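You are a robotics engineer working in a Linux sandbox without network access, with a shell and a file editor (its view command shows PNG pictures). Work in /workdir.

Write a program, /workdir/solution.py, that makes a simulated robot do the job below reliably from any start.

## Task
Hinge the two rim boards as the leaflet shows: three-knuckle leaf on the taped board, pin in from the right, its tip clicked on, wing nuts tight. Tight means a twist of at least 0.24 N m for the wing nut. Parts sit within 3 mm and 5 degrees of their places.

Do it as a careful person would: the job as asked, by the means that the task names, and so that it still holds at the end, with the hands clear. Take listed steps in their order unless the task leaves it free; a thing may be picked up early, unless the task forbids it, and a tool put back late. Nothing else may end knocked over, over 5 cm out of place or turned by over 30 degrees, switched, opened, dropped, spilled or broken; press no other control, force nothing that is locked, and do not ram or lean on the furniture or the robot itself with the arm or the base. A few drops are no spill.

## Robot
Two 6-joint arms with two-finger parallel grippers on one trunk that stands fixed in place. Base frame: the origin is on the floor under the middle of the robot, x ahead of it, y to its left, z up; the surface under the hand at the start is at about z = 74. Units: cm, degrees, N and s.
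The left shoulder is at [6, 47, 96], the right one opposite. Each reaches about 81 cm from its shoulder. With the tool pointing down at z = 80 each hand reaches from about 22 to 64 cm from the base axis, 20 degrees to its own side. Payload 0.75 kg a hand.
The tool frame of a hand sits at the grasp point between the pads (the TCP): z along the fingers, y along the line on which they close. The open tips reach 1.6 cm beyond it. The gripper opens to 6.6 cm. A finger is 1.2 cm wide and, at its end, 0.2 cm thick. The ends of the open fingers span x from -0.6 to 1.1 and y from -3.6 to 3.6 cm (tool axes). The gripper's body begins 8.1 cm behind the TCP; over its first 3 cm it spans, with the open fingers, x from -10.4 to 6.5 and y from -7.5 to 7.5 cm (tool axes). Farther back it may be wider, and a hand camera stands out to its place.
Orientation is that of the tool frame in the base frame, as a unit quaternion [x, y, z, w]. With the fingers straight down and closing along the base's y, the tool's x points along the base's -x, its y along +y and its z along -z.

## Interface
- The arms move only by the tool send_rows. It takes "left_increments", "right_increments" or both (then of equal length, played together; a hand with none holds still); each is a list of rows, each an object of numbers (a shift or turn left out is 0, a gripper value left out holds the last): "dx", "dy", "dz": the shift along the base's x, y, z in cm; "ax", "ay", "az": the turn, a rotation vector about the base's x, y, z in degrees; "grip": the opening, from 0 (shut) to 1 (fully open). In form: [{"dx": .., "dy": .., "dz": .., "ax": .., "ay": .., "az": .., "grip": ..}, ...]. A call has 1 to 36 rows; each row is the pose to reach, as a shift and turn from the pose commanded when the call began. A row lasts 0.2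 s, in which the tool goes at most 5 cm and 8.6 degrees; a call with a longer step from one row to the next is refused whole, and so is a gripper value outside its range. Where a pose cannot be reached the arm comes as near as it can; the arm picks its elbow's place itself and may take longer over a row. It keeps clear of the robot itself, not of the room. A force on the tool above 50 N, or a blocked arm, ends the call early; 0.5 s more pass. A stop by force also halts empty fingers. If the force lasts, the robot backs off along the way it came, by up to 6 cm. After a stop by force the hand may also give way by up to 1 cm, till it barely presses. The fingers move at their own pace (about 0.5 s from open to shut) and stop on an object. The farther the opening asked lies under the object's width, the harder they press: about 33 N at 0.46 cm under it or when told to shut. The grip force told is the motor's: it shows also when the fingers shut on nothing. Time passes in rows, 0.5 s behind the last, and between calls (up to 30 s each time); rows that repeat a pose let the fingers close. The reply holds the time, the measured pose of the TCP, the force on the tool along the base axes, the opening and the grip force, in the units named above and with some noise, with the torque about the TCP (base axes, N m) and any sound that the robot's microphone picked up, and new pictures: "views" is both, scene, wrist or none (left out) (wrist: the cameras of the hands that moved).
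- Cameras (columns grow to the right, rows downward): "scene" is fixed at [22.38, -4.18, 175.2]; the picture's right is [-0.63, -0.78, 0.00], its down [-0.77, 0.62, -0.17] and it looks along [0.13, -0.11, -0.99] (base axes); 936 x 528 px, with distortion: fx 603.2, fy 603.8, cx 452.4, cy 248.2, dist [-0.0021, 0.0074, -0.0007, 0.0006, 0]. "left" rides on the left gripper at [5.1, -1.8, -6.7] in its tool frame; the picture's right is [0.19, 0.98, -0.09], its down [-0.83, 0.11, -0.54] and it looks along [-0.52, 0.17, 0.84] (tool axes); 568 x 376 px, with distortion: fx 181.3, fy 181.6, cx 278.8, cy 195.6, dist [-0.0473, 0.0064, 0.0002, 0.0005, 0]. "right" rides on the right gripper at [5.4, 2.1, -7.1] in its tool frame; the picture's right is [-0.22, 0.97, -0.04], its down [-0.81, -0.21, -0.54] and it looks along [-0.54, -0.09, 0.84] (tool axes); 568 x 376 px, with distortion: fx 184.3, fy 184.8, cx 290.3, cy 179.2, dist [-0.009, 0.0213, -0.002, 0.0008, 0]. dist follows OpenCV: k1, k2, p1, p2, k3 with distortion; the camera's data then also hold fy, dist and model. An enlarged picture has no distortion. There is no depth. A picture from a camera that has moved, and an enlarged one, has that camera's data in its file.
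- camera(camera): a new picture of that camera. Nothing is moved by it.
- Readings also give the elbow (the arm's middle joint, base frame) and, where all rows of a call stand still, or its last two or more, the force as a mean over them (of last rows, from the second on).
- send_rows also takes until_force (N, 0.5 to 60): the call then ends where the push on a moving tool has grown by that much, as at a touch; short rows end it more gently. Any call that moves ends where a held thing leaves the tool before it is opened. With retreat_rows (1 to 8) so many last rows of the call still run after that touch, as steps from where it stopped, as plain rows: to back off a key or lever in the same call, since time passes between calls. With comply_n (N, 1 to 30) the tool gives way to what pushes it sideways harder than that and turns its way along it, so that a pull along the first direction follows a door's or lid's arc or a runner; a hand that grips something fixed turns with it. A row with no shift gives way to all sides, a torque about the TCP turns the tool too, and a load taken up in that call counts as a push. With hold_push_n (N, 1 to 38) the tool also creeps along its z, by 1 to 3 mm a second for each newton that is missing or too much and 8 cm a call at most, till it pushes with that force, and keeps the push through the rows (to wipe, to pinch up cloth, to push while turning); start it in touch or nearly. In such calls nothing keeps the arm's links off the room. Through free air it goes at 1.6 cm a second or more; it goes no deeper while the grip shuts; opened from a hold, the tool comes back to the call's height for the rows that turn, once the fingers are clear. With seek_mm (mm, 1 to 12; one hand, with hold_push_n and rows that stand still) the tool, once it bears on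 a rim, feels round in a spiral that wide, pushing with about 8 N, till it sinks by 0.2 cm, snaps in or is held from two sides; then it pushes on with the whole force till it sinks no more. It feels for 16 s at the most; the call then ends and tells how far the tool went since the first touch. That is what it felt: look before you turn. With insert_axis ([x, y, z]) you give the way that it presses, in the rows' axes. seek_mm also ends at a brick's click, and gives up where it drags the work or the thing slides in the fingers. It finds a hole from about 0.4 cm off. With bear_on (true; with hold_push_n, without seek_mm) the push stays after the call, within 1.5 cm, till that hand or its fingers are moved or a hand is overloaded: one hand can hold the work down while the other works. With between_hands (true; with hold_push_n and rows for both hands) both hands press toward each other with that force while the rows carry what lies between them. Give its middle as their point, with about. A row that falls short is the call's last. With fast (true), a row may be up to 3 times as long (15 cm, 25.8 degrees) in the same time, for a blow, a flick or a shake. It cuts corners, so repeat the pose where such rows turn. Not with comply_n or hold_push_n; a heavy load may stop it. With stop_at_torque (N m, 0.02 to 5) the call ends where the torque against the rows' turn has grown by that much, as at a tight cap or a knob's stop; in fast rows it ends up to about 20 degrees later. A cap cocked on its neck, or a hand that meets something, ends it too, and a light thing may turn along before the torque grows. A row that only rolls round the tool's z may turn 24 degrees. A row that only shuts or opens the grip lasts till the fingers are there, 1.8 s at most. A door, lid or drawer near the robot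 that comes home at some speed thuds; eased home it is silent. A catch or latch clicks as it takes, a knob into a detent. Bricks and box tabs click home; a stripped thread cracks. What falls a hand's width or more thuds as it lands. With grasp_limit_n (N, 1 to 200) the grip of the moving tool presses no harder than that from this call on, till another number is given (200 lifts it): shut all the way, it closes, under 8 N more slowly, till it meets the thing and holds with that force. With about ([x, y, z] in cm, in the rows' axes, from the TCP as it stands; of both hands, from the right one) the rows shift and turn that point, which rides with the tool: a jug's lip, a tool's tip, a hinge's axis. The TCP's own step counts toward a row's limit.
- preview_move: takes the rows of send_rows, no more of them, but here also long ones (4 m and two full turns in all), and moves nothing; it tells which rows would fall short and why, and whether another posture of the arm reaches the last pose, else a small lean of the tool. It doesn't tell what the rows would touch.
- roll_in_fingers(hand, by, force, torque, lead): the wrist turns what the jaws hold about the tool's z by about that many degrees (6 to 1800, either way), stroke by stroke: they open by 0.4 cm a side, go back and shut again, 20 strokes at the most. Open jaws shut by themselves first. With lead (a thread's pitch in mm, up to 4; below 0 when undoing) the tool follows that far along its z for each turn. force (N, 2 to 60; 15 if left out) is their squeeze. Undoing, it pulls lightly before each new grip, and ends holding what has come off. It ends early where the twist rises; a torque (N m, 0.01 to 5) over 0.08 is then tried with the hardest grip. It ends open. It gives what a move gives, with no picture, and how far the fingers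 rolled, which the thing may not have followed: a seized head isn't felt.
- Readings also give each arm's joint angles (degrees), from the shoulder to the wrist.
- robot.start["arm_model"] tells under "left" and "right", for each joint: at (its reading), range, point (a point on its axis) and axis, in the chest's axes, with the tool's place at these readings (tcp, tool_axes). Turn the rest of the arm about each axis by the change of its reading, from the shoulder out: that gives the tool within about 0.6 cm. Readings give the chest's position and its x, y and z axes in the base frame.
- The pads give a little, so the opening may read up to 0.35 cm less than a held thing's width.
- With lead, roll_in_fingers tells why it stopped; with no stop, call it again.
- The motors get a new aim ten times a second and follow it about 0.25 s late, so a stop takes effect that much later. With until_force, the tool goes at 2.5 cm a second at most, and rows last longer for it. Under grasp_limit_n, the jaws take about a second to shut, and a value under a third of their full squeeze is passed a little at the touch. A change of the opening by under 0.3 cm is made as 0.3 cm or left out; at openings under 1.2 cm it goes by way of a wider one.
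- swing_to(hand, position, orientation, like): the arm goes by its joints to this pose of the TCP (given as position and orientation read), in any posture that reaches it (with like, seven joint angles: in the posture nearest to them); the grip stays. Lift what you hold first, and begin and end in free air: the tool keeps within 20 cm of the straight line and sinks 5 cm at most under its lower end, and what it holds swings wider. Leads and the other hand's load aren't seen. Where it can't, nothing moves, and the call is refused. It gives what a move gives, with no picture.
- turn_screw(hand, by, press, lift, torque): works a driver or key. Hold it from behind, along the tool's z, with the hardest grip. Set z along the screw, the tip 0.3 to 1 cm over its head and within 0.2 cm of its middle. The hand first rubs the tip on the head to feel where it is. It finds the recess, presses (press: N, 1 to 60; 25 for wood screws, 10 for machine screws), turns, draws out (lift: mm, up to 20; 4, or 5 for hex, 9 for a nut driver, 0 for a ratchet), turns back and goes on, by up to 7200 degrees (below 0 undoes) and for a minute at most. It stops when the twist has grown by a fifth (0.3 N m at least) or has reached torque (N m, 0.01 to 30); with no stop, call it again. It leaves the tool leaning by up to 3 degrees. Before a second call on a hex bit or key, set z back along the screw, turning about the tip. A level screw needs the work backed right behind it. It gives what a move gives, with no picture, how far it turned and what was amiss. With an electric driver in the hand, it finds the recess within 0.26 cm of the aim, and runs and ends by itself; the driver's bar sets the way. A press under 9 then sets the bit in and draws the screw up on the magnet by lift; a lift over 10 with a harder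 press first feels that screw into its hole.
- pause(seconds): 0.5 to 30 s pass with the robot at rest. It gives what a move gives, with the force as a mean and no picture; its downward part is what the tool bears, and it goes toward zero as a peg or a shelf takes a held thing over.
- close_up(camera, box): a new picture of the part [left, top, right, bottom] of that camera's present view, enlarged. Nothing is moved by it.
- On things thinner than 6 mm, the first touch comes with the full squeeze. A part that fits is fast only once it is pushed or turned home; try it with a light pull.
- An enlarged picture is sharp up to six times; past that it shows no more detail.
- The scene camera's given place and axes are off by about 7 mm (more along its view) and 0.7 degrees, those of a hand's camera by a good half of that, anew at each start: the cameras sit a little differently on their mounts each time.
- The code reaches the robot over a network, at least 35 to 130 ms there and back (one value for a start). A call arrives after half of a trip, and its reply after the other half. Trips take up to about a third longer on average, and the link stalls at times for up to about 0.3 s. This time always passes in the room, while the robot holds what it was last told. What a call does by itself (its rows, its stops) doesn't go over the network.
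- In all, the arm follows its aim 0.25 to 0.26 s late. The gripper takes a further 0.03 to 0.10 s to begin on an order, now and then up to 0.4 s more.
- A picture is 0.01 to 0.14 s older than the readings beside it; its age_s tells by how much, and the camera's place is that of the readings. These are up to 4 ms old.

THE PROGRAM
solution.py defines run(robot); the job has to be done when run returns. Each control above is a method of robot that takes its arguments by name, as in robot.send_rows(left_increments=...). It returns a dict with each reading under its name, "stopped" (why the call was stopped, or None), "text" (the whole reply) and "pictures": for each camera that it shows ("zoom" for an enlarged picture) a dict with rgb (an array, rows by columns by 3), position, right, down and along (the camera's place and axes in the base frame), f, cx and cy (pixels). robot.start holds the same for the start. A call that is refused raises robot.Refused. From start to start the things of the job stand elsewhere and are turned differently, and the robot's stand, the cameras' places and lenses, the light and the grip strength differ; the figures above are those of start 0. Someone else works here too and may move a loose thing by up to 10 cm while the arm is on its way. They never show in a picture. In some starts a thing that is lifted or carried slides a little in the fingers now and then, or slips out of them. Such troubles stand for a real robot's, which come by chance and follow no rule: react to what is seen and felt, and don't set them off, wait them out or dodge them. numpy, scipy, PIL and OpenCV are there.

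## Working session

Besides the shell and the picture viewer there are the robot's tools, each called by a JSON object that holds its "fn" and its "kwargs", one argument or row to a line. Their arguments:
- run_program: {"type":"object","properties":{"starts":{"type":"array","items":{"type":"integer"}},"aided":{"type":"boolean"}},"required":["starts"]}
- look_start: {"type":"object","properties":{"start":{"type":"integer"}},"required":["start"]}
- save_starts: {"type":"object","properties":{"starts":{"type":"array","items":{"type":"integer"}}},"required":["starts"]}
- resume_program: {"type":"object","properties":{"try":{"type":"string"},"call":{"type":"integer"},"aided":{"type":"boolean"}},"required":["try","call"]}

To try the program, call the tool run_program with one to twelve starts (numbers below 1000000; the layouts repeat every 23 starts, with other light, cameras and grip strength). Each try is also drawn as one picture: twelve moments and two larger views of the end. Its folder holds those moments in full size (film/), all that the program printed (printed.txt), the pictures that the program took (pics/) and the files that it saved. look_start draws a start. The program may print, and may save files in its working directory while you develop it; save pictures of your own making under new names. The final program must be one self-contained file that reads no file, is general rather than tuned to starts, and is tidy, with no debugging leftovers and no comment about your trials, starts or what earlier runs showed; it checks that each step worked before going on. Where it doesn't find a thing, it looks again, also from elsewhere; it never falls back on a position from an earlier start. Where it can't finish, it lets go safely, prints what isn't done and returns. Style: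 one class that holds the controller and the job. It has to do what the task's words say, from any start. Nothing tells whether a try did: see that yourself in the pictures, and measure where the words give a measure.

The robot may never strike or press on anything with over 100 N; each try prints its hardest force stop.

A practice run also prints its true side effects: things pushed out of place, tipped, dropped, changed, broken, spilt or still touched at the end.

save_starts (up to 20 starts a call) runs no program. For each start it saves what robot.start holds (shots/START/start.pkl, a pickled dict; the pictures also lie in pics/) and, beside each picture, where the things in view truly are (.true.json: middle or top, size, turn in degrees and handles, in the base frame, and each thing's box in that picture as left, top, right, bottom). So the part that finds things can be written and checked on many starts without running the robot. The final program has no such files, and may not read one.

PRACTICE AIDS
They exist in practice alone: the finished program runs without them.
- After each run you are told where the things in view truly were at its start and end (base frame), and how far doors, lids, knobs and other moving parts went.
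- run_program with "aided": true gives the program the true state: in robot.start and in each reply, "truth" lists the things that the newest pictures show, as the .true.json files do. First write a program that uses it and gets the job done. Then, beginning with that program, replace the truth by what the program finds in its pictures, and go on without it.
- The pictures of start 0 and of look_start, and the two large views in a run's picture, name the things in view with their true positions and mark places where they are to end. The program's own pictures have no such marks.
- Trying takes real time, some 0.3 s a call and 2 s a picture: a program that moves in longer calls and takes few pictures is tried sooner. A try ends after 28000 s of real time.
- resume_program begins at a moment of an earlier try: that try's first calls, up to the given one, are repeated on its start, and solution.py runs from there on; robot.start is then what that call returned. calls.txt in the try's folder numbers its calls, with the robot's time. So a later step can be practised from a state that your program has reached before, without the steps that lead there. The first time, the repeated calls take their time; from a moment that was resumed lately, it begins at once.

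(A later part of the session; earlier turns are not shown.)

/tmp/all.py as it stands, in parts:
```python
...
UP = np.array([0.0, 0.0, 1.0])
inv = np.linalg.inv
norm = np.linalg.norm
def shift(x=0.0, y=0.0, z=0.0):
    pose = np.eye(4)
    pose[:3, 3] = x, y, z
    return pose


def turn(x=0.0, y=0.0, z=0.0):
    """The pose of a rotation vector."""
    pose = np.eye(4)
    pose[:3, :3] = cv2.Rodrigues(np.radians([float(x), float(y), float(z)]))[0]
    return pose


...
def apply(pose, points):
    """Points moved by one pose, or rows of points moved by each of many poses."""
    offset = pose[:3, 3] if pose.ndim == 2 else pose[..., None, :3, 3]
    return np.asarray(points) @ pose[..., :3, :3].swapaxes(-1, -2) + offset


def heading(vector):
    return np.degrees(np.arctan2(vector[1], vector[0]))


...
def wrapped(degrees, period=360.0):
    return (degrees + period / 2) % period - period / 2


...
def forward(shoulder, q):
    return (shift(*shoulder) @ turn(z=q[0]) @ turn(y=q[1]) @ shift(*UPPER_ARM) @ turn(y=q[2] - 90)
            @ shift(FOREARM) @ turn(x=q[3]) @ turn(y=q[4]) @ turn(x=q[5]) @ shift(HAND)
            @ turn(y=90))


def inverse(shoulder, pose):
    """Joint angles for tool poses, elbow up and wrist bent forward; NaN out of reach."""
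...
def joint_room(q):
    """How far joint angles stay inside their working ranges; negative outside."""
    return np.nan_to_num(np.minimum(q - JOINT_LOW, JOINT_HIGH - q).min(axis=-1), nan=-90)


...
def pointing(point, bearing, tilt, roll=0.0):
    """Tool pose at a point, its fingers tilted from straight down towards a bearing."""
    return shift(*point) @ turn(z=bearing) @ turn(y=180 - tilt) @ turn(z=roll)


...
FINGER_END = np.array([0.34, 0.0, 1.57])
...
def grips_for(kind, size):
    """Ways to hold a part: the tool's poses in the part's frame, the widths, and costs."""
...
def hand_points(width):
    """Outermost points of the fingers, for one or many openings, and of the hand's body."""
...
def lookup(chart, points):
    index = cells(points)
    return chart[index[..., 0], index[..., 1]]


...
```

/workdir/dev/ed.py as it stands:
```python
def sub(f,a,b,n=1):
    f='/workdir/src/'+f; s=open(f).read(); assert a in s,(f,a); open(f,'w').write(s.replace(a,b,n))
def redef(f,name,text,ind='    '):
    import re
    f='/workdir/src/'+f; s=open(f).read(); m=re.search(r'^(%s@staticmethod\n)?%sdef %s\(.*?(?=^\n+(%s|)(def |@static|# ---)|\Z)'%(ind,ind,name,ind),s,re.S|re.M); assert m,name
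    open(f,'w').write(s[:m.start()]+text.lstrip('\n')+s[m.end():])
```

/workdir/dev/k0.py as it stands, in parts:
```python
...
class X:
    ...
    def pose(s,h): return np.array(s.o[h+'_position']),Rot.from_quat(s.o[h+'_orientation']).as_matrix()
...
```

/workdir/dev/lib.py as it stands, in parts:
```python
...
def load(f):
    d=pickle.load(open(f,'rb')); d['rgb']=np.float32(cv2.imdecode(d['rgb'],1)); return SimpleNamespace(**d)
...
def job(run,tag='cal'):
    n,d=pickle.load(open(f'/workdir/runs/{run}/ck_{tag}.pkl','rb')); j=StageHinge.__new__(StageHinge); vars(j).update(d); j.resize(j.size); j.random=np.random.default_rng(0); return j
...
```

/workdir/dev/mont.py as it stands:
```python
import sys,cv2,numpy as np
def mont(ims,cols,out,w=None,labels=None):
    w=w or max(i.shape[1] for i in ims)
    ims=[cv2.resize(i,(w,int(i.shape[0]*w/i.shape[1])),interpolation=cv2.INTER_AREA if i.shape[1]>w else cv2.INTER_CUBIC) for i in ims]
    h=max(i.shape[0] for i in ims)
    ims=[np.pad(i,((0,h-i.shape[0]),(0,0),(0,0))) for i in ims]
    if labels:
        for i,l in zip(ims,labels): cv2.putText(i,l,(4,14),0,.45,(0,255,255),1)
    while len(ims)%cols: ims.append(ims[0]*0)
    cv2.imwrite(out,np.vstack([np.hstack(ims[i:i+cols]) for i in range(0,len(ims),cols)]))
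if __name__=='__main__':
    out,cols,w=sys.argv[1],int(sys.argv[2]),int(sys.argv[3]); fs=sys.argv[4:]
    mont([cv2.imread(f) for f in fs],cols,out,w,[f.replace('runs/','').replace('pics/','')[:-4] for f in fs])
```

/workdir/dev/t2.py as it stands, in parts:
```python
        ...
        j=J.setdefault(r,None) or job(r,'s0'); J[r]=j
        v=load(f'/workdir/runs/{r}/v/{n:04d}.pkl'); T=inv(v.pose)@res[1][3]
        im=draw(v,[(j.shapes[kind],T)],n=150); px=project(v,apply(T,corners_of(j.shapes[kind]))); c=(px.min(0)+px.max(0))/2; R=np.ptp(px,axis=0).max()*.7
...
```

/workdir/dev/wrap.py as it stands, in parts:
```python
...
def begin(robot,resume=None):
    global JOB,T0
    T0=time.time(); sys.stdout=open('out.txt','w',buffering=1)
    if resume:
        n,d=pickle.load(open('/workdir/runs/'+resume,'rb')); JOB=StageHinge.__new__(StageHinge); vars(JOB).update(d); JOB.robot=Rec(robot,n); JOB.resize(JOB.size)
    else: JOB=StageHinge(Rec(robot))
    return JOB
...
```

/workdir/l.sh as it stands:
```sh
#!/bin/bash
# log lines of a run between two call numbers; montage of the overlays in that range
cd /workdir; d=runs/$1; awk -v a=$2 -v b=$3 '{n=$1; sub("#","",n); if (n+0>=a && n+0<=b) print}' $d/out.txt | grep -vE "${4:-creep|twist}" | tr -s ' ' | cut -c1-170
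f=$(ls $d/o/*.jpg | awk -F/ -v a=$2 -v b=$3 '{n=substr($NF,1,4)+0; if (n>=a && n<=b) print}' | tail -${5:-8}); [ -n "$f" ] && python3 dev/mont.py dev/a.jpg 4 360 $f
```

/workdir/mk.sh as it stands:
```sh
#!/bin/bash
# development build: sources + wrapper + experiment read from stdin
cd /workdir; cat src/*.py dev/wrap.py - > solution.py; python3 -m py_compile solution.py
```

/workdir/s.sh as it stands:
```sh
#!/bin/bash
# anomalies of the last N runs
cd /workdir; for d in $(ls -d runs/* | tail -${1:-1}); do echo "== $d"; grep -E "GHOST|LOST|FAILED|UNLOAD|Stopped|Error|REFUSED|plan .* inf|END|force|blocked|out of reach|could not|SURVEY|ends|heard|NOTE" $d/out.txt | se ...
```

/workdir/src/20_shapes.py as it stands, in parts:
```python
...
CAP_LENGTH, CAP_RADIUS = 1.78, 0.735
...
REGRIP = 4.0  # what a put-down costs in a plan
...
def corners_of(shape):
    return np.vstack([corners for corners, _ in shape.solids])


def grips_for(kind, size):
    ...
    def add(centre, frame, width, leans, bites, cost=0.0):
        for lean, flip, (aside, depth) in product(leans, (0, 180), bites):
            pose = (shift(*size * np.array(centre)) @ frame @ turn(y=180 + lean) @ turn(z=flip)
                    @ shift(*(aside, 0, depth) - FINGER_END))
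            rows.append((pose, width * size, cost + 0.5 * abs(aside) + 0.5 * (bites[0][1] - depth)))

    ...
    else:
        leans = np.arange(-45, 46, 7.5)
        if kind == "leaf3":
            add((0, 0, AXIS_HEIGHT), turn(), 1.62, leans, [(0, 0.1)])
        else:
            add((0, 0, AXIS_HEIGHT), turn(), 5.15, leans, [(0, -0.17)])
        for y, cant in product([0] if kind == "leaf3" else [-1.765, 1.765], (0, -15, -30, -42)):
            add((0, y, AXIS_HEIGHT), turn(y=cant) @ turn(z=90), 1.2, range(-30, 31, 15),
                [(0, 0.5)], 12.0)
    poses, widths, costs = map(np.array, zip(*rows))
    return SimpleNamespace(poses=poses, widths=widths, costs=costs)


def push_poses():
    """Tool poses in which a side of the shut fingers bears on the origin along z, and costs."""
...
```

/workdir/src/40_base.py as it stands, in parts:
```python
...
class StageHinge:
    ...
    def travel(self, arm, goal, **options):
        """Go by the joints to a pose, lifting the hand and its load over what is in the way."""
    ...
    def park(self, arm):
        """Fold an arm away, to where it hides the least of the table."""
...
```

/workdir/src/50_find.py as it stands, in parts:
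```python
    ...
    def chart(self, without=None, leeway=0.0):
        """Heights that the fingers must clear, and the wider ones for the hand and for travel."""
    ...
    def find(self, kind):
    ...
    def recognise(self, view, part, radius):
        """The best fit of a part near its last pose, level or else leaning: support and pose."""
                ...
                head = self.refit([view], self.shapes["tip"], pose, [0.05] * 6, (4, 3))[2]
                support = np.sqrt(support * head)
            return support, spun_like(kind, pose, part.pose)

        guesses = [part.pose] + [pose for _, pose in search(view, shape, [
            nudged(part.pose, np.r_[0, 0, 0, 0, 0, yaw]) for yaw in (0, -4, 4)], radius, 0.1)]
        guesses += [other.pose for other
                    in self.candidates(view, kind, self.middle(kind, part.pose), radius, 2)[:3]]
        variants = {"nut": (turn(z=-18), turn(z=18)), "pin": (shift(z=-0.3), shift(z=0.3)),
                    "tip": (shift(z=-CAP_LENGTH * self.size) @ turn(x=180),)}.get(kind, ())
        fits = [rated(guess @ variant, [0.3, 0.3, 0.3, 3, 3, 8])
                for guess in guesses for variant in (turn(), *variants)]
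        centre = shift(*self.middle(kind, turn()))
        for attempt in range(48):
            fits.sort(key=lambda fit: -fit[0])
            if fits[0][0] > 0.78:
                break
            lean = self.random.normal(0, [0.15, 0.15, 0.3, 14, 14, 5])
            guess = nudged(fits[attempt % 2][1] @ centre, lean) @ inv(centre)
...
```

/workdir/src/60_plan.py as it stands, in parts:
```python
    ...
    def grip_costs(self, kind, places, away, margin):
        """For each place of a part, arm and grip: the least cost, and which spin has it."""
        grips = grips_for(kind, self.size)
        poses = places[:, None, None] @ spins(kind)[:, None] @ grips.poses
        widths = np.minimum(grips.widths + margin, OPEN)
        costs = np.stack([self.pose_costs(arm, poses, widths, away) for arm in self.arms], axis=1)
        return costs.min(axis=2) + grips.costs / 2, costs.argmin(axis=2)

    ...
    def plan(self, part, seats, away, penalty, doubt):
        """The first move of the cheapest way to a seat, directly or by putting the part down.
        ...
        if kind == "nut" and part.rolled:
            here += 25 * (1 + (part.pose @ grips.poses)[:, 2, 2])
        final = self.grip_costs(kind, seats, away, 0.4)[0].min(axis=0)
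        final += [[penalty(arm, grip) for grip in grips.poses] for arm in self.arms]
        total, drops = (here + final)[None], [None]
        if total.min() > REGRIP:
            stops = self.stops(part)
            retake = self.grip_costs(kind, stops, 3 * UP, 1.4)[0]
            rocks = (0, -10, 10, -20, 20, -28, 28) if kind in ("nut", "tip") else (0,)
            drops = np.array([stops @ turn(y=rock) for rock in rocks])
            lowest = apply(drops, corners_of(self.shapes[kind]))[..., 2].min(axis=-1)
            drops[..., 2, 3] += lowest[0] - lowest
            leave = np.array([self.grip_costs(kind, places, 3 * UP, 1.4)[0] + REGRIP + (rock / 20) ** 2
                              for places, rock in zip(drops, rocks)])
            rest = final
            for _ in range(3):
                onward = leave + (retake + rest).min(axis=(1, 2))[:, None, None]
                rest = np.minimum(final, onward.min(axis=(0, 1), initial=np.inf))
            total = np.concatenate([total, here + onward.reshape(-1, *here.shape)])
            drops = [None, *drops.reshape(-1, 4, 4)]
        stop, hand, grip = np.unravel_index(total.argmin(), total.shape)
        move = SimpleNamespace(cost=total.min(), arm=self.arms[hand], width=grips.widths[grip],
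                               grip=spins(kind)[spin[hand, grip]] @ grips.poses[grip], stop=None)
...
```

{"fn": "run_program", "kwargs": {
  "starts": [119,120,121,122,123,127,133,135]
}}

```text
start 119: the program ran to its end; ended at 2319 s after 1313 calls; force stops 0; side effects: none; picture: runs/045_start119/film.png
truly, at the start (base frame, cm): three-knuckle stage hinge leaf middle [37.6, 21.8, 75.6], turned -68.0 degrees; two-knuckle stage hinge leaf middle [46.6, 24.7, 75.6], turned 72.0 degrees; ball-head pin middle [37.7, -6.4, 74.6], turned -5.0 degrees; pin tip middle [33.7, 13.9, 73.9], turned 91.0 degrees; wing nut middle [44.0, -4.0, 73.8], turned 3.0 degrees; wing nut middle [36.5, -15.5, 73.8], turned 7.0 degrees; wing nut middle [51.5, -5.0, 74.1], turned 16.0 degrees; wing nut middle [63.3, -5.2, 73.8], turned -14.0 degrees; pin rest middle [37.6, -6.7, 74.1], turned -95.0 degrees; leaf rest middle [42.9, 23.7, 74.0], turned -76.0 degrees; cross screwdriver middle [43.7, 34.7, 74.8], turned 13.0 degrees; cross-head screw middle [45.3, 43.2, 75.3], turned -109.0 degrees; cross-head screw middle [41.7, 44.5, 75.3], turned -109.0 degrees; cross-head screw middle [49.0, 42.0, 75.3], turned -109.0 degrees; cross-head screw middle [38.0, 45.7, 75.3], turned -109.0 degrees; screw block middle [43.5, 43.9, 74.3], turned -109.0 degrees
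truly, at the end (base frame, cm): three-knuckle stage hinge leaf middle [54.2, 9.5, 77.6], turned -80.0 degrees; two-knuckle stage hinge leaf middle [49.9, 8.9, 77.6], turned -80.0 degrees; ball-head pin middle [52.1, 8.7, 77.7], turned -170.0 degrees; pin tip middle [51.2, 14.3, 77.7], turned -172.0 degrees; wing nut middle [54.9, 12.6, 78.0], turned 70.0 degrees; wing nut middle [48.3, 11.5, 78.0], turned 3.0 degrees; wing nut middle [55.8, 7.0, 78.0], turned -122.0 degrees; wing nut middle [49.2, 6.0, 78.0], turned 52.0 degrees; wedge middle [28.1, 53.3, 74.1], turned -34.0 degrees; cross-head screw middle [38.0, 45.7, 75.3], turned -109.0 degrees; cross-head screw middle [41.7, 44.5, 75.3], turned -109.0 degrees; screw block middle [43.5, 43.9, 74.3], turned -109.0 degrees; cross-head screw middle [45.3, 43.2, 75.3], turned -109.0 degrees; cross screwdriver middle [43.7, 34.7, 74.8], turned 13.0 degrees; cross-head screw middle [49.0, 42.0, 75.3], turned -109.0 degrees; leaf rest middle [42.9, 23.7, 74.0], turned -76.0 degrees

start 120: the program ran to its end; ended at 2174 s after 1270 calls; force stops 0; side effects: none; picture: runs/045_start120/film.png
truly, at the start (base frame, cm): three-knuckle stage hinge leaf middle [37.5, 22.4, 75.8], turned -153.0 degrees; two-knuckle stage hinge leaf middle [49.2, 22.7, 75.8], turned 95.0 degrees; ball-head pin middle [28.3, -3.5, 74.7], turned -170.0 degrees; pin tip middle [29.6, 12.0, 73.9], turned 0.0 degrees; wing nut middle [35.7, -15.5, 73.8], turned -77.0 degrees; wing nut middle [25.6, -13.2, 73.8], turned 174.0 degrees; wing nut middle [45.4, -3.2, 73.8], turned 45.0 degrees; wing nut middle [53.8, -17.8, 73.8], turned -165.0 degrees; leaf rest middle [42.6, 22.4, 74.1], turned -85.0 degrees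; cross screwdriver middle [37.6, 31.8, 74.6], turned 19.0 degrees; pin rest middle [28.4, -3.7, 74.1], turned -80.0 degrees; cross-head screw middle [42.3, 40.8, 75.1], turned -65.0 degrees; cross-head screw middle [45.4, 42.3, 75.1], turned -65.0 degrees; screw block middle [47.0, 43.0, 74.1], turned -65.0 degrees; leaflet middle [69.7, 1.6, 87.1], turned -89.0 degrees
truly, at the end (base frame, cm): three-knuckle stage hinge leaf middle [46.7, 5.2, 77.7], turned -88.0 degrees; two-knuckle stage hinge leaf middle [42.4, 5.1, 77.7], turned -88.0 degrees; ball-head pin middle [44.6, 4.7, 77.7], turned -178.0 degrees; pin tip middle [44.4, 10.5, 77.7], turned -178.0 degrees; wing nut middle [41.1, 7.9, 78.1], turned -117.0 degrees; wing nut middle [47.9, 8.0, 78.1], turned -123.0 degrees; wing nut middle [41.2, 2.1, 78.1], turned 140.0 degrees; wing nut middle [48.0, 2.3, 78.1], turned 176.0 degrees; wedge middle [25.7, 52.0, 74.0], turned 33.0 degrees; cross-head screw middle [42.3, 40.8, 75.1], turned -65.0 degrees; cross-head screw middle [45.4, 42.3, 75.1], turned -65.0 degrees; eye hook middle [23.8, 64.8, 75.3], turned -90.0 degrees; cross screwdriver middle [37.6, 31.8, 74.6], turned 19.0 degrees; screw block middle [47.0, 43.0, 74.1], turned -65.0 degrees; cross-head screw middle [48.5, 43.7, 75.1], turned -65.0 degrees; cross-head screw middle [51.6, 45.2, 75.1], turned -65.0 degrees

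start 121: the program ran to its end; ended at 1910 s after 810 calls; force stops 0; side effects: none; picture: runs/045_start121/film.png
truly, at the start (base frame, cm): three-knuckle stage hinge leaf middle [55.7, 19.6, 77.3], turned 22.0 degrees; two-knuckle stage hinge leaf middle [65.4, 9.7, 77.3], turned -78.0 degrees; ball-head pin middle [38.6, 1.9, 76.3], turned -10.0 degrees; pin tip middle [53.6, 7.2, 75.7], turned 131.0 degrees; wing nut middle [50.5, -14.8, 75.4], turned 139.0 degrees; wing nut middle [41.6, -22.1, 75.4], turned 169.0 degrees; wing nut middle [52.9, -19.9, 75.4], turned -121.0 degrees; wing nut middle [55.3, -24.3, 75.4], turned -74.0 degrees; pin rest middle [38.4, 2.1, 75.7], turned -148.0 degrees
truly, at the end (base frame, cm): three-knuckle stage hinge leaf middle [57.2, -7.2, 79.4], turned -125.0 degrees; two-knuckle stage hinge leaf middle [65.4, 9.7, 77.3], turned -78.0 degrees; ball-head pin middle [38.6, 1.9, 76.3], turned -10.0 degrees; pin tip middle [53.6, 7.2, 75.7], turned 131.0 degrees; wing nut middle [50.5, -14.8, 75.4], turned 139.0 degrees; wing nut middle [41.6, -22.1, 75.4], turned 169.0 degrees; wing nut middle [52.9, -19.9, 75.4], turned -121.0 degrees; wing nut middle [55.3, -24.3, 75.4], turned -74.0 degrees

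start 122: the program ran to its end; ended at 3754 s after 2007 calls; force stops 19, the hardest at 62 N; side effects: none; picture: runs/045_start122/film.png
truly, at the start (base frame, cm): three-knuckle stage hinge leaf middle [42.7, 21.1, 76.4], turned 87.0 degrees; two-knuckle stage hinge leaf middle [52.9, 22.5, 76.4], turned 102.0 degrees; ball-head pin middle [33.4, 2.8, 75.3], turned 48.0 degrees; pin tip middle [31.8, 20.8, 74.7], turned 94.0 degrees; wing nut middle [43.8, -6.5, 74.5], turned -24.0 degrees; wing nut middle [60.4, -8.3, 74.5], turned -113.0 degrees; wing nut middle [53.3, -3.7, 74.5], turned -39.0 degrees; wing nut middle [44.8, -12.7, 74.5], turned -171.0 degrees; cross screwdriver middle [41.4, 31.2, 75.3], turned 11.0 degrees; cross-head screw middle [35.3, 37.0, 75.8], turned -44.0 degrees; leaf rest middle [48.0, 21.9, 74.7], turned -78.0 degrees; cross-head screw middle [37.8, 39.6, 75.8], turned -44.0 degrees; cross-head screw middle [40.3, 42.1, 75.8], turned -44.0 degrees; screw block middle [39.0, 40.8, 74.8], turned -44.0 degrees; pin rest middle [33.5, 2.5, 74.8], turned -42.0 degrees; cross-head screw middle [42.7, 44.7, 75.8], turned -44.0 degrees
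truly, at the end (base frame, cm): three-knuckle stage hinge leaf middle [52.3, 6.0, 78.4], turned -80.0 degrees; two-knuckle stage hinge leaf middle [47.9, 5.2, 78.4], turned -80.0 degrees; ball-head pin middle [50.2, 5.2, 78.5], turned -170.0 degrees; pin tip middle [49.1, 11.1, 78.5], turned 11.0 degrees; wing nut middle [53.0, 9.0, 78.8], turned -6.0 degrees; wing nut middle [46.3, 7.8, 78.8], turned 32.0 degrees; wing nut middle [54.1, 3.2, 78.8], turned 5.0 degrees; wing nut middle [18.4, 1.7, 5.2], turned -175.0 degrees; wedge middle [31.0, 52.7, 74.7], turned 1.0 degrees; cross-head screw middle [37.8, 39.6, 75.8], turned -44.0 degrees; cross-head screw middle [35.3, 37.0, 75.8], turned -44.0 degrees; cross-head screw middle [40.3, 42.1, 75.8], turned -44.0 degrees; screw block middle [39.0, 40.8, 74.8], turned -44.0 degrees; cross-head screw middle [42.7, 44.7, 75.8], turned -44.0 degrees; cross screwdriver middle [41.7, 31.3, 75.3], turned 11.0 degrees; eye hook middle [20.8, 67.1, 76.0], turned -44.0 degrees

start 123: the program ran to its end; ended at 4963 s after 3546 calls; force stops 7, the hardest at 50 N; side effects: none; picture: runs/045_start123/film.png
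truly, at the start (base frame, cm): three-knuckle stage hinge leaf middle [35.0, 25.6, 77.1], turned -102.0 degrees; two-knuckle stage hinge leaf middle [46.4, 25.2, 77.1], turned 76.0 degrees; ball-head pin middle [32.2, 0.8, 76.1], turned -14.0 degrees; pin tip middle [28.1, -8.3, 75.4], turned 118.0 degrees; wing nut middle [47.3, -10.9, 75.3], turned -45.0 degrees; wing nut middle [33.3, -8.9, 75.3], turned -75.0 degrees; wing nut middle [41.9, -5.3, 75.5], turned -168.0 degrees; wing nut middle [40.6, -10.9, 75.3], turned -20.0 degrees; pin rest middle [32.1, 0.6, 75.6], turned -104.0 degrees; leaf rest middle [40.3, 25.1, 75.5], turned -96.0 degrees; cross screwdriver middle [44.3, 34.1, 76.1], turned 0.0 degrees
truly, at the end (base frame, cm): three-knuckle stage hinge leaf middle [49.3, 4.7, 79.1], turned -82.0 degrees; two-knuckle stage hinge leaf middle [45.0, 4.0, 79.1], turned -82.0 degrees; ball-head pin middle [47.2, 4.0, 79.2], turned 8.0 degrees; pin tip middle [46.5, 9.6, 79.2], turned 8.0 degrees; wing nut middle [43.4, 6.7, 79.5], turned 24.0 degrees; wing nut middle [50.8, 2.0, 79.5], turned -150.0 degrees; wing nut middle [44.2, 1.1, 79.5], turned -135.0 degrees; wing nut middle [50.1, 7.6, 79.5], turned -172.0 degrees; cross-head screw middle [36.0, 42.6, 76.6], turned -98.0 degrees; wedge middle [32.1, 50.9, 75.5], turned 19.0 degrees; cross-head screw middle [39.4, 42.2, 76.6], turned -98.0 degrees; cross-head screw middle [42.8, 41.7, 76.6], turned -98.0 degrees; screw block middle [41.1, 41.9, 75.6], turned -98.0 degrees; cross-head screw middle [46.1, 41.3, 76.6], turned -98.0 degrees; cross screwdriver middle [44.3, 34.1, 76.1], turned 0.0 degrees; eye hook middle [22.7, 70.4, 76.8], turned -112.0 degrees

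start 127: the program ran to its end; ended at 3193 s after 1897 calls; force stops 1, the hardest at 50 N; side effects: none; picture: runs/045_start127/film.png
truly, at the start (base frame, cm): three-knuckle stage hinge leaf middle [55.6, 16.9, 77.2], turned -131.0 degrees; two-knuckle stage hinge leaf middle [67.2, 16.4, 77.2], turned 83.0 degrees; ball-head pin middle [37.4, -13.0, 76.2], turned -6.0 degrees; pin tip middle [46.0, 7.1, 75.6], turned -65.0 degrees; wing nut middle [49.1, -16.9, 75.4], turned -118.0 degrees; wing nut middle [41.7, -24.3, 75.4], turned -6.0 degrees; wing nut middle [56.0, -14.1, 75.4], turned 40.0 degrees; wing nut middle [60.1, -30.0, 75.4], turned -174.0 degrees; pin rest middle [37.6, -13.6, 75.7], turned -148.0 degrees; cross screwdriver middle [57.6, 26.1, 76.2], turned -11.0 degrees; leaf rest middle [62.0, 16.3, 75.6], turned -93.0 degrees; cross-head screw middle [54.1, 35.8, 76.7], turned -114.0 degrees; cross-head screw middle [57.3, 34.4, 76.7], turned -114.0 degrees; cross-head screw middle [60.5, 33.0, 76.7], turned -114.0 degrees; screw block middle [58.9, 33.7, 75.7], turned -114.0 degrees; cross-head screw middle [63.7, 31.6, 76.7], turned -114.0 degrees
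truly, at the end (base frame, cm): three-knuckle stage hinge leaf middle [57.5, -5.3, 79.3], turned -99.0 degrees; two-knuckle stage hinge leaf middle [53.2, -4.7, 79.3], turned -99.0 degrees; ball-head pin middle [55.3, -5.3, 79.4], turned -9.0 degrees; pin tip middle [56.2, 0.5, 79.4], turned 172.0 degrees; wing nut middle [51.5, -7.4, 79.7], turned -126.0 degrees; wing nut middle [52.4, -1.6, 79.7], turned -155.0 degrees; wing nut middle [58.3, -8.4, 79.7], turned -109.0 degrees; wing nut middle [59.2, -2.6, 79.7], turned -86.0 degrees; wedge middle [48.5, 43.4, 75.6], turned 21.0 degrees; cross-head screw middle [54.1, 35.8, 76.7], turned -114.0 degrees; cross-head screw middle [57.3, 34.4, 76.7], turned -114.0 degrees; eye hook middle [53.0, 66.7, 76.9], turned -72.0 degrees; screw block middle [58.9, 33.7, 75.7], turned -114.0 degrees; pin rest middle [37.6, -13.6, 75.7], turned -148.0 degrees; cross-head screw middle [60.5, 33.0, 76.7], turned -114.0 degrees; cross screwdriver middle [57.6, 26.1, 76.2], turned -11.0 degrees

start 133: the program ran to its end; ended at 1729 s after 785 calls; force stops 0; side effects: none; picture: runs/045_start133/film.png
truly, at the start (base frame, cm): three-knuckle stage hinge leaf middle [48.9, 5.2, 77.1], turned -155.0 degrees; two-knuckle stage hinge leaf middle [60.1, 1.8, 77.1], turned -144.0 degrees; ball-head pin middle [35.4, -15.4, 76.2], turned 21.0 degrees; pin tip middle [35.0, -7.5, 75.6], turned 119.0 degrees; wing nut middle [49.3, -23.7, 75.4], turned 172.0 degrees; wing nut middle [32.8, -27.7, 75.4], turned -42.0 degrees; wing nut middle [46.0, -19.0, 75.4], turned 149.0 degrees; wing nut middle [47.5, -33.8, 75.4], turned 91.0 degrees; pin rest middle [35.4, -15.7, 75.7], turned -69.0 degrees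; leaf rest middle [55.0, 3.6, 75.6], turned -109.0 degrees; cross screwdriver middle [53.8, 16.9, 76.4], turned -20.0 degrees; cross-head screw middle [51.1, 28.8, 76.8], turned -114.0 degrees; cross-head screw middle [54.5, 27.3, 76.8], turned -114.0 degrees; cross-head screw middle [57.9, 25.8, 76.8], turned -114.0 degrees; screw block middle [56.2, 26.5, 75.8], turned -114.0 degrees; cross-head screw middle [61.3, 24.3, 76.8], turned -114.0 degrees
truly, at the end (base frame, cm): three-knuckle stage hinge leaf middle [51.8, -11.4, 79.1], turned -104.0 degrees; two-knuckle stage hinge leaf middle [60.1, 1.8, 77.1], turned -144.0 degrees; ball-head pin middle [35.4, -15.4, 76.2], turned 21.0 degrees; pin tip middle [35.0, -7.5, 75.6], turned 119.0 degrees; wing nut middle [49.3, -23.7, 75.4], turned 172.0 degrees; wing nut middle [32.8, -27.7, 75.4], turned -42.0 degrees; wing nut middle [46.0, -19.0, 75.4], turned 149.0 degrees; wing nut middle [47.5, -33.8, 75.4], turned 91.0 degrees; wedge middle [48.3, 42.9, 75.7], turned -39.0 degrees; eye hook middle [50.5, 57.4, 77.1], turned -107.0 degrees; cross-head screw middle [51.1, 28.8, 76.8], turned -114.0 degrees; pin rest middle [35.4, -15.7, 75.7], turned -69.0 degrees; cross-head screw middle [54.5, 27.3, 76.8], turned -114.0 degrees; screw block middle [56.2, 26.5, 75.8], turned -114.0 degrees; cross-head screw middle [57.9, 25.8, 76.8], turned -114.0 degrees; hanger block middle [64.2, 59.0, 79.4], turned -148.0 degrees

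start 135: the program ran to its end; ended at 4020 s after 2262 calls; force stops 1, the hardest at 50 N; side effects: none; picture: runs/045_start135/film.png
truly, at the start (base frame, cm): three-knuckle stage hinge leaf middle [53.4, 14.7, 76.2], turned -100.0 degrees; two-knuckle stage hinge leaf middle [64.9, 13.7, 76.2], turned 86.0 degrees; ball-head pin middle [38.1, -18.6, 75.2], turned 14.0 degrees; pin tip middle [42.3, 6.4, 74.6], turned 109.0 degrees; wing nut middle [48.7, -20.4, 74.4], turned 46.0 degrees; wing nut middle [40.4, -29.4, 74.4], turned -60.0 degrees; wing nut middle [53.2, -14.3, 74.4], turned 126.0 degrees; wing nut middle [51.5, -27.6, 74.4], turned 55.0 degrees; pin rest middle [38.1, -18.9, 74.7], turned -76.0 degrees
truly, at the end (base frame, cm): three-knuckle stage hinge leaf middle [56.8, -5.5, 78.0], turned -95.0 degrees; two-knuckle stage hinge leaf middle [52.8, -5.1, 78.0], turned -95.0 degrees; ball-head pin middle [54.7, -5.8, 78.1], turned 175.0 degrees; pin tip middle [55.2, -0.4, 78.1], turned 171.0 degrees; wing nut middle [58.2, -2.9, 78.4], turned -20.0 degrees; wing nut middle [51.4, -7.7, 78.4], turned -59.0 degrees; wing nut middle [57.7, -8.3, 78.4], turned -40.0 degrees; wing nut middle [51.9, -2.4, 78.4], turned -22.0 degrees; wedge middle [49.0, 45.3, 74.7], turned 9.0 degrees; eye hook middle [51.5, 57.9, 76.0], turned -121.0 degrees; cross-head screw middle [54.2, 33.0, 75.8], turned -77.0 degrees; pin rest middle [38.1, -18.9, 74.7], turned -76.0 degrees; cross-head screw middle [57.7, 33.8, 75.8], turned -77.0 degrees; cross screwdriver middle [55.2, 25.1, 75.3], turned -20.0 degrees; screw block middle [59.5, 34.2, 74.8], turned -77.0 degrees; cross-head screw middle [61.2, 34.6, 75.8], turned -77.0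 degrees
```

```bash
cd /workdir; sed -i 's/|heard|NOTE"/|heard|NOTE p|RAKE"/; s/s\/stopped in \/\//s\/stopped in row [0-9]+ \/\/; s\/: the force on the tool passed its limit at\/\/; s\/ \\(the readings.*\/\/; s\/plan (\\w+) inf.*\/inf \\1\//' s.sh; ./s.sh 8 900
```

```text
== runs/045_start119
#102 SURVEY| #496 ['heard: snap']|#686 GHOST nut [ 36.13 -15.85 73.69]|#715 SURVEY|#717 inf nut|#717 RAKE inf right [ 0. 0. -1.]|#749 SURVEY|#1106 inf nut|#1106 RAKE 3.933 right [ 0.54 0.45 -0.71]|#1313 END 8 t 2318.5 real 1825|

== runs/045_start120
#98 SURVEY|#151 OFFER FAILED leaf3|#279 NOTE pin start failed| #463 ["left hand out of reach, approached as far as the arm can: row 4 (row 4: the arm would meet the robot's| #468 ["left hand out of reach, approached as far as the arm can: row 2 (row 2: the arm would meet the robot's| #472 ["left hand out of reach, approached as far as the arm can: row 9 (row 9: the arm would meet the robot's| #477 ["left hand out of reach, approached as far as the arm can: row 36 (row 36: the arm would meet the robot| #482 ["left hand out of reach, approached as far as the arm can: row 3 (row 3: the arm would meet the robot's| #578 ['heard: snap']|#1093 inf nut|#1093 RAKE 0.914 right [ 0.07 0.42 -0.91]|#1270 END 8 t 2173.8 real 1704|

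== runs/045_start121
#98 SURVEY|#173 inf leaf2|#202 SURVEY|#204 inf leaf2|#234 SURVEY|#236 inf leaf2|#265 SURVEY|#267 inf leaf2|#295 SURVEY|#297 inf leaf2|#325 SURVEY|#327 inf leaf2|#358 SURVEY|#360 inf leaf2|#391 SURVEY|#393 inf leaf2|#423 SURVEY|#425 inf leaf2|#452 SURVEY|#454 inf leaf2|#483 SURVEY|#485 inf leaf2|#516 SURVEY|#518 inf leaf2|#549 SURVEY|#551 inf leaf2|#584 SURVEY|#586 inf leaf2|#618 SURVEY|#620 inf leaf2|#651 SURVEY|#653 inf leaf2|#685 SURVEY|#687 inf leaf2|#716 SURVEY|#718 inf leaf2|#748 SURVEY|#750 inf leaf2|#780 SURVEY|#782 inf leaf2|#810 SURVEY| raise RuntimeError(f"the {NAMES[kind]} could not be picked up")|RuntimeError: the two-knuckle leaf could not be picked up|Stopped: the two-knuckle leaf could not be picked up.|#810 END 1 t 1910.4 real 1349|

== runs/045_start122
#98 SURVEY|#275 inf tip|#275 RAKE 0.363 left [-0.03 0.17 -0.98]|#294 inf tip|#294 RAKE 0.394 left [-0.13 0.11 -0.98]|#312 inf tip|#312 RAKE 0.573 left [-0.13 0.22 -0.97]| #326 ["left hand out of reach, approached as far as the arm can: row 3 (row 3: the arm would meet the robot's|#332 GHOST tip [20.67 35. 74.62]|#360 SURVEY|#428 OFFER FAILED tip|#458 OFFER FAILED tip|#482 OFFER FAILED tip|#512 OFFER FAILED tip|#512 UNLOAD tip 1.41|#525 inf tip|#525 RAKE 0.603 left [ 0.03 -0.08 -1. ]| #667 ['heard: snap']|#1036 GHOST nut [ 44.61 -12.39 74.35]|#1066 SURVEY|#1068 inf nut|#1068 RAKE 1.632 right [ 0.56 0.32 -0.77]|#1120 GHOST nut [ 44.05 -12.74 74.44]|#1149 SURVEY| #1173 ['heard: thud', '(right hand): the held thing left the tool']|#1201 LOST AT PICK 2.24 3.251|#1242 LOST AT PICK 1.98 3.251|#1273 LOST AT PICK 0.91 3.251|#1304 NOTE pick blocked|#1345 LOST AT PICK 2.03 3.251|#1533 GHOST nut [57

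== runs/045_start123
#96 SURVEY|#98 GHOST leaf3 [35.76 28.05 75.65]|#127 SURVEY|#129 GHOST leaf3 [35.76 28.05 75.65]|#156 SURVEY|#161 GHOST leaf3 [ 22.39 -15.91 77.45]|#190 SURVEY|#195 GHOST leaf3 [58.22 2.5 79.42]|#222 SURVEY|#265 GHOST leaf2 [47.66 27.61 75.65]|#293 SURVEY|#295 GHOST leaf2 [47.66 27.61 75.65]|#322 SURVEY|#327 GHOST leaf2 [57.56 8. 79.42]|#356 SURVEY| #486 ['(right hand) 50 N| #650 ['heard: snap']| #668 ['(right hand): the arm was blocked (hand on something outside)']|#767 ends 0.205|#849 ends 0.292|#923 ends 0.228| #1007 ['(left hand) 50 N|#1017 ends 0.226|#1090 ends 0.269|#1174 ends 0.278| #1264 ['(left hand) 50 N|#1274 ends 0.255|#1354 ends 0.252|#1445 ends 0.466| #1530 ['(left hand) 50 N|#1540 ends 0.235| #1560 ['heard: pop']| #1631 ['heard: snap']| #1648 ['(right hand): the arm was blocked (hand on something outside)']| #1716 ['(left hand) 50 N|#1726 ends 0.269| #1816 ['(right hand): t

== runs/045_start127
#99 SURVEY|#214 GHOST leaf2 [39.05 -1.2 75.48]|#244 SURVEY|#319 OFFER FAILED leaf2|#338 OFFER FAILED leaf2|#377 OFFER FAILED leaf2|#521 inf tip|#521 RAKE 0.584 left [ 0.13 -0.22 -0.97]|#779 OFFER FAILED tip| #833 ['heard: snap']| #1160 ['(right hand) 50 N|#1160 NOTE pick blocked|#1268 OFFER FAILED nut|#1293 OFFER FAILED nut|#1897 END 8 t 3193.2 real 2732|

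== runs/045_start133
#98 SURVEY|#171 inf leaf2|#199 SURVEY|#201 inf leaf2|#228 SURVEY|#230 inf leaf2|#259 SURVEY|#261 inf leaf2|#290 SURVEY|#292 inf leaf2|#320 SURVEY|#322 inf leaf2|#352 SURVEY|#354 inf leaf2|#383 SURVEY|#385 inf leaf2|#414 SURVEY|#416 inf leaf2|#443 SURVEY|#445 inf leaf2|#474 SURVEY|#476 inf leaf2|#507 SURVEY|#509 inf leaf2|#538 SURVEY|#540 inf leaf2|#569 SURVEY|#571 inf leaf2|#598 SURVEY|#600 inf leaf2|#627 SURVEY|#629 inf leaf2|#659 SURVEY|#661 inf leaf2|#689 SURVEY|#691 inf leaf2|#723 SURVEY|#725 inf leaf2|#756 SURVEY|#758 inf leaf2|#785 SURVEY| raise RuntimeError(f"the {NAMES[kind]} could not be picked up")|RuntimeError: the two-knuckle leaf could not be picked up|Stopped: the two-knuckle leaf could not be picked up.|#785 END 1 t 1729.1 real 1269|

== runs/045_start135
#100 SURVEY|#168 OFFER FAILED leaf3|#418 inf tip|#418 RAKE 0.564 left [ 0.2 -0.17 -0.97]|#432 inf tip|#432 RAKE 0.413 left [-0. -0. -1.]|#448 inf tip|#448 RAKE 0.345 left [ 0. 0. -1.]|#472 inf tip|#472 RAKE 0.334 left [-0. -0. -1.]|#590 OFFER FAILED tip| #645 ['heard: snap']| #907 ['(right hand) 50 N|#2262 END 8 t 4019.9 real 3787|
```

```bash
cd /workdir/dev; cat > t1.py <<'E'
from lib import *
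for r,n in (('045_start121',173),('045_start133',171)):
    j=job(r,'s1'); part=j.find('leaf2'); g=grips_for('leaf2',j.size)
    v=load(f'/workdir/runs/{r}/v/{n:04d}.pkl'); s,part.pose=j.recognise(v,part,1.5)
    j.chart(part,2.5); poses=part.pose@g.poses
    print(r,round(s,2),part.pose[:3,3]-[0,0,j.table],'x heading',round(heading(part.pose[:,0])),'board',j.board[:3,3],round(heading(j.board[:,0])))
    for arm in j.arms:
        q,qa=(inverse(arm.shoulder,shift(*o)@poses)-arm.errors[:6] for o in ((0,0,0),3*UP))
        room=np.minimum(joint_room(q),joint_room(qa))
        f,b=(apply(poses,p) for p in hand_points(np.minimum(g.widths+.7,6.6)))
        touch=(f[...,2]-lookup(j.heights,f)).min(-1); clear=(b[...,2]-lookup(j.ceiling,b)).min(-1)
        ok=(room>-8); d=part.pose[:3,3]-arm.shoulder
        print(' ',arm.name,'dist',norm(d[:2]).round(1),'bearing in leaf',round(wrapped(heading(d)-heading(part.pose[:,0]))),np.nonzero(ok)[0],'room',room[ok].round(),'touch',touch[ok],'clear',clear[ok].round())
    final=j.grip_costs('leaf2',np.array([shift(z=.6)@j.board@turn(z=180)]),2.6*UP,.4)[0].min(0)
    print('  final',[np.nonzero(np.isfinite(f))[0][:14] for f in final])
E
python3 t1.py; python3 mont.py a.jpg 2 500 ../runs/045_start121/o/0173_leaf2.jpg ../runs/045_start133/o/0171_leaf2.jpg
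```

```text
045_start121 0.97 [66.88 10.06  1.73] x heading -168 board [54.68 -5.95 78.63] -36
  left dist 71.2 bearing in leaf 137 [] room [] touch [] clear []
  right dist 83.4 bearing in leaf -149 [] room [] touch [] clear []
  final [array([22]), array([34, 35, 44, 45, 54, 72, 73, 74, 75, 82, 83, 84, 85, 94])]
045_start133 0.97 [61.72 -0.38  1.56] x heading 126 board [ 49.95 -11.45  78.42] -13
  left dist 73.2 bearing in leaf -166 [22 24 25] room [-8. -2. -2.] touch [2.18 2.11 2.12] clear [-0. -2. -1.]
  right dist 72.7 bearing in leaf -86 [74] room [-7.] touch [1.67] clear [-0.]
  final [array([], dtype=int64), array([10, 11, 12, 13, 14, 15, 16, 17, 18, 19, 20, 21, 22, 23])]
```

View /workdir/dev/a.jpg

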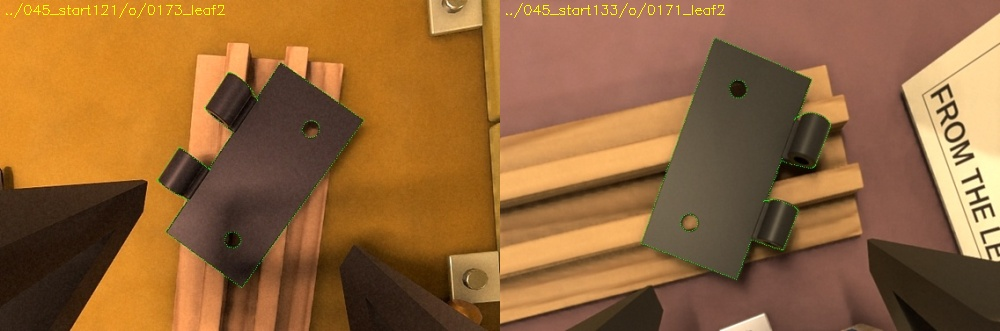

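```bash
cd /workdir/dev; cat > e1.py <<'E'
from ed import *
sub('20_shapes.py',"""                [(0, 0.5)], 12.0)
""","""                [(0, 0.5)], 12.0)
        inner = -0.6 if kind == "leaf3" else 0.72
        for side, cant in product((1, -1), (0, -8, 8)):
            add(((inner + 4.95) / 2, side * 3.6, 0.1 - 0.03 * abs(cant)), turn(y=cant) @ turn(z=90),
                4.95 - inner, side * np.arange(20, 56, 5), [(0, 0.35)], 16 + abs(cant) / 4)
""")
sub('60_plan.py',"""            rocks = (0, -10, 10, -20, 20, -28, 28) if kind in ("nut", "tip") else (0,)
            drops = np.array([stops @ turn(y=rock) for rock in rocks])
            lowest = apply(drops, corners_of(self.shapes[kind]))[..., 2].min(axis=-1)
            drops[..., 2, 3] += lowest[0] - lowest
            leave = np.array([self.grip_costs(kind, places, 3 * UP, 1.4)[0] + REGRIP + (rock / 20) ** 2
                              for places, rock in zip(drops, rocks)])
""","""            rocks = np.array([0, -10, 10, -20, 20, -28, 28] if kind in ("nut", "tip") else [0, 0])
            falls = np.array([0, 0.8]) if kind.startswith("leaf") else 0 * rocks
            drops = np.array([stops @ turn(y=rock) for rock in rocks])
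            lowest = apply(drops, corners_of(self.shapes[kind]))[..., 2].min(axis=-1)
            drops[..., 2, 3] += lowest[0] - lowest + falls[:, None]
            leave = np.array([self.grip_costs(kind, places, 3 * UP, 1.4)[0] + REGRIP + extra
                              for places, extra in zip(drops, (rocks / 20) ** 2 + 3 * falls)])
""")
sub('50_find.py',"""        variants = {"nut": (turn(z=-18), turn(z=18)), "pin": (shift(z=-0.3), shift(z=0.3)),
                    "tip": (shift(z=-CAP_LENGTH * self.size) @ turn(x=180),)}.get(kind, ())
""","""        guesses += [guess @ shift(z=-CAP_LENGTH * self.size) @ turn(x=180) for guess in guesses
                    if kind == "tip" and abs(guess[2, 2]) < 0.5]
        variants = {"nut": (turn(z=-18), turn(z=18)), "pin": (shift(z=-0.3), shift(z=0.3))}.get(kind, ())
""")
E
python3 e1.py; cat >> t1.py <<'E'
    for lw in (0,1,2.5):
        j.chart(part,lw); t=time.time(); m=j.plan(part,np.array([shift(z=.6+.1*lw)@j.board@turn(z=180)]),2.6*UP,lambda a,g:0,0)
        print('  PLAN',lw,round(m.cost,1),m.arm.name,round(m.width,1),None if m.stop is None else m.stop[:3,3]-[0,0,j.table],round(time.time()-t,1))
E
python3 t1.py | grep -E "PLAN|dist" | cut -c1-260; python3 -c "
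import pickle,glob
s=pickle.load(open(glob.glob('/workdir/shots/*/start.pkl')[0],'rb')); print(s['arm_model']['left']['range'])"; cd ..; grep -B1 "plan .* inf" runs/045_start1{19,20,22,27,35}/out.txt | grep sight | tr -s ' ' | sed -E 's/.*start//; s/\/out.txt//; s/\[[^]]*\] h/h/' | head -16; grep -A1 "#463" runs/045_start120/out.txt | cut -c1-420 | head -2; ./l.sh 045_start120 440 490 "creep|twist|out of" 0 | cut -c1-130
```

```text
  left dist 71.2 bearing in leaf 137 [159 160 161 162 163 164 165 166 167 168 169 181 182 183 184 185 186 187 188 189 190 191 192 193 194 195 196 197 198 199 200 201] room [-7. -5. -4. -2. -2. -1. -1. -1. -1. -1. -1. -8. -7. -7. -6. -6. -7. -5. -2. -1.  1.  1.
  right dist 83.4 bearing in leaf -149 [] room [] touch [] clear []
  PLAN 0 inf left 5.3 None 0.3
  PLAN 1 58.3 left 4.4 [65.25 11.77  1.75] 0.3
  PLAN 2.5 53.7 left 4.4 [65.25 11.77  1.75] 0.3
  left dist 73.2 bearing in leaf -166 [22 24 25] room [-8. -2. -2.] touch [2.18 2.11 2.12] clear [-0. -2. -1.]
  right dist 72.7 bearing in leaf -86 [ 74 108 110 111 112 113 114 115 116 117 118 119 120 121 124 126 127 128 129 130 131 132 133 142 143 144 145 146 147 148 149 150 151 152 153] room [-7. -8. -1. -3.  3.  2.  5.  4.  2.  3. -4. -4. -5. -5. -6. -6. -2. -5.  2
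  PLAN 0 inf left 4.9 None 0.4
  PLAN 1 inf left 4.9 None 0.4
  PLAN 2.5 inf left 4.9 None 0.4
[[-175.0, 175.0], [-104.0, 70.0], [0.0, 0.0], [2.0, 178.0], [-175.0, 175.0], [-105.0, 126.0], [-175.0, 175.0]]
119-#717 sight nut 0.9 h 0.652 [-0.95 0.31 0. ] 1.0
119-#1106 sight nut 0.903 h 0.56 [-1. 0.08 0.02] 1.0
120-#1093 sight nut 0.982 h 0.723 [-1. 0.02 0.01] 1.0
122-#275 sight tip 0.991 h 1.701 [ 0. -0. 1.] 1.0
122-#294 sight tip 0.997 h 1.677 [ 0. -0.01 1. ] 1.0
122-#312 sight tip 0.992 h 1.759 [-0. 0.1 0.99] 1.0
122-#525 sight tip 0.99 h 1.726 [-0. -0.01 1. ] 1.0
122-#1068 sight nut 0.91 h 0.709 [-1. 0.02 -0.02] 1.0
127-#521 sight tip 0.969 h 1.617 [-0.01 -0.02 1. ] 1.0
135-#418 sight tip 0.995 h 1.504 [-0.03 0.01 1. ] 1.0
135-#432 sight tip 0.997 h 1.467 [-0.02 0. 1. ] 1.0
135-#448 sight tip 0.995 h 1.528 [-0.01 0.02 1. ] 1.0
135-#472 sight tip 0.981 h 1.506 [-0.02 -0.02 1. ] 1.0
  #463 ["left hand out of reach, approached as far as the arm can: row 4 (row 4: the arm would meet the robot's body; short by 0.2 cm and 8.0 degrees)"]
#466 sight tip 0.853 [-0.03 -0.03  0.02  0.04 -0.88 -0.  ] h 0.768 [ 0.89  0.45 -0.  ] 1.0
#453 pin short 0.029
#458 locate tip [ -0.09 -0. -0.01 1.19 -71.96 -0.5 ] 0.996
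#458 standoff -0.137
#458 CHECKPOINT s3 t 669.5 real 669
#461 sight tip 0.766 [ 0.66 0.04 0.79 0.91 -88.87 -0. ] h 0.788 [ 0.01 1. -0.02] 1.0
#461 plan tip 2.151 left 1.468 28.997 None
#466 sight tip 0.853 [-0.03 -0.03 0.02 0.04 -0.88 -0. ] h 0.768 [ 0.89 0.45 -0. ] 1.0
#466 plan tip 2.505 left 1.468 25.05 None
#471 sight tip 0.931 [ 0. 0.03 -0.15 0.02 2.18 -0.29] h 0.59 [ 0.99 0.14 -0.04] 1.0
#471 plan tip 2.243 left 1.468 24.401 None
#476 sight tip 0.876 [-0.01 -0.05 0.02 0.02 -1.39 0.17] h 0.709 [ 1. 0.04 -0.02] 1.0
#476 plan tip 3.272 left 1.468 28.979 None
#480 sight tip 0.927 [-0. 0.02 -0.01 -0.03 -0. 0.27] h 0.719 [ 1. 0.01 -0.02] 1.0
#480 plan tip 2.504 left 1.468 23.974 None
#486 sight tip 0.951 [ 0. 0.01 -0.01 0.04 -1.4 -0.07] h 0.723 [1. 0. 0.01] 1.0
#486 plan tip 2.571 left 1.468 25.373 None
#488 sight tip 0.944 [-0.11 0.01 -0.05 0.05 -0.09 0.18] h 0.686 [1. 0. 0.01] 1.0
```

```bash
cd /workdir/dev; cat > t1.py <<'E'
from lib import *
for r,n,a in (('045_start121',173,0),('045_start133',171,1)):
    j=job(r,'s1'); part=j.find('leaf2'); g=grips_for('leaf2',j.size)
    v=load(f'/workdir/runs/{r}/v/{n:04d}.pkl'); s,part.pose=j.recognise(v,part,1.5)
    j.chart(part,2.5); poses=part.pose@g.poses; arm=j.arms[a]
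    q,qa=(inverse(arm.shoulder,shift(*o)@poses)-arm.errors[:6] for o in ((0,0,0),3*UP))
    room=np.minimum(joint_room(q),joint_room(qa))
    f,b=(apply(poses,p) for p in hand_points(np.minimum(g.widths+.7,6.6)))
    touch=(f[...,2]-lookup(j.heights,f)).min(-1); cl=(b[...,2]-lookup(j.ceiling,b))
    for i in np.argsort(-room)[:4]: print(i,apply(g.poses[i],FINGER_END),g.poses[i][:3,2],q[i].round(),round(touch[i],1),round(cl[i].min(),1),cl[i].argmin(),apply(inv(j.board),b[i,cl[i].argmin()]))
E
python3 t1.py; cd ..; ./mk.sh <<'E'
def run(robot):
    j=begin(robot); j.park(j.right); a=j.left
    import re
    for z in (77,88):
      for y in (-10,0,10,20,30):
        j.travel(a,pointing((36,y,92),0,0)); T=forward(a.shoulder,a.aim)
        rows=[dict(dx=float(x-T[0,3]),dz=float(z-T[2,3])) for x in np.arange(36,8,-1.)]
        t=robot.preview_move(left_increments=rows)['text']
        print('PV',y,z,t[:230].replace('\n',' '))
E
```

```text
196 [ 2.89 -3.47 -0.39] [-0.1   0.71 -0.7 ] [-20.  61.  56. -54.  42.  93.] 0.7 -2.0 8 [-13.14  24.56  -1.75]
195 [ 2.89 -3.49 -0.41] [-0.11  0.64 -0.76] [-21.  61.  54. -45.  42. -94.] 0.6 -1.3 0 [-13.31  32.09  -0.98]
197 [ 2.89 -3.47 -0.39] [-0.1   0.71 -0.7 ] [-20.  61.  57. -55.  41. -85.] 0.3 -2.5 0 [-13.21  32.23  -2.25]
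194 [ 2.89 -3.49 -0.41] [-0.11  0.64 -0.76] [-21.  61.  53. -44.  43.  84.] 0.7 -1.2 8 [-13.13  24.41  -0.94]
148 [ 2.69  3.21 -0.38] [-0.1  -0.71 -0.7 ] [  48.   59.   62.  -47.   19. -133.] 0.0 -4.2 0 [-6.87  3.22 -3.26]
114 [ 2.72  3.23 -0.17] [-0.   -0.64 -0.77] [  45.   59.   58.  -18.   22. -157.] 0.0 -2.3 0 [-6.96  3.29 -1.41]
131 [ 2.76  3.23 -0.4 ] [ 0.11 -0.64 -0.76] [43. 59. 57.  2. 21.  8.] -0.3 -3.5 8 [ 0.81  3.52 -1.14]
149 [ 2.69  3.21 -0.38] [-0.1  -0.71 -0.7 ] [ 48.  59.  60. -44.  20.  44.] 0.4 -3.4 8 [ 0.5   3.66 -1.12]
```

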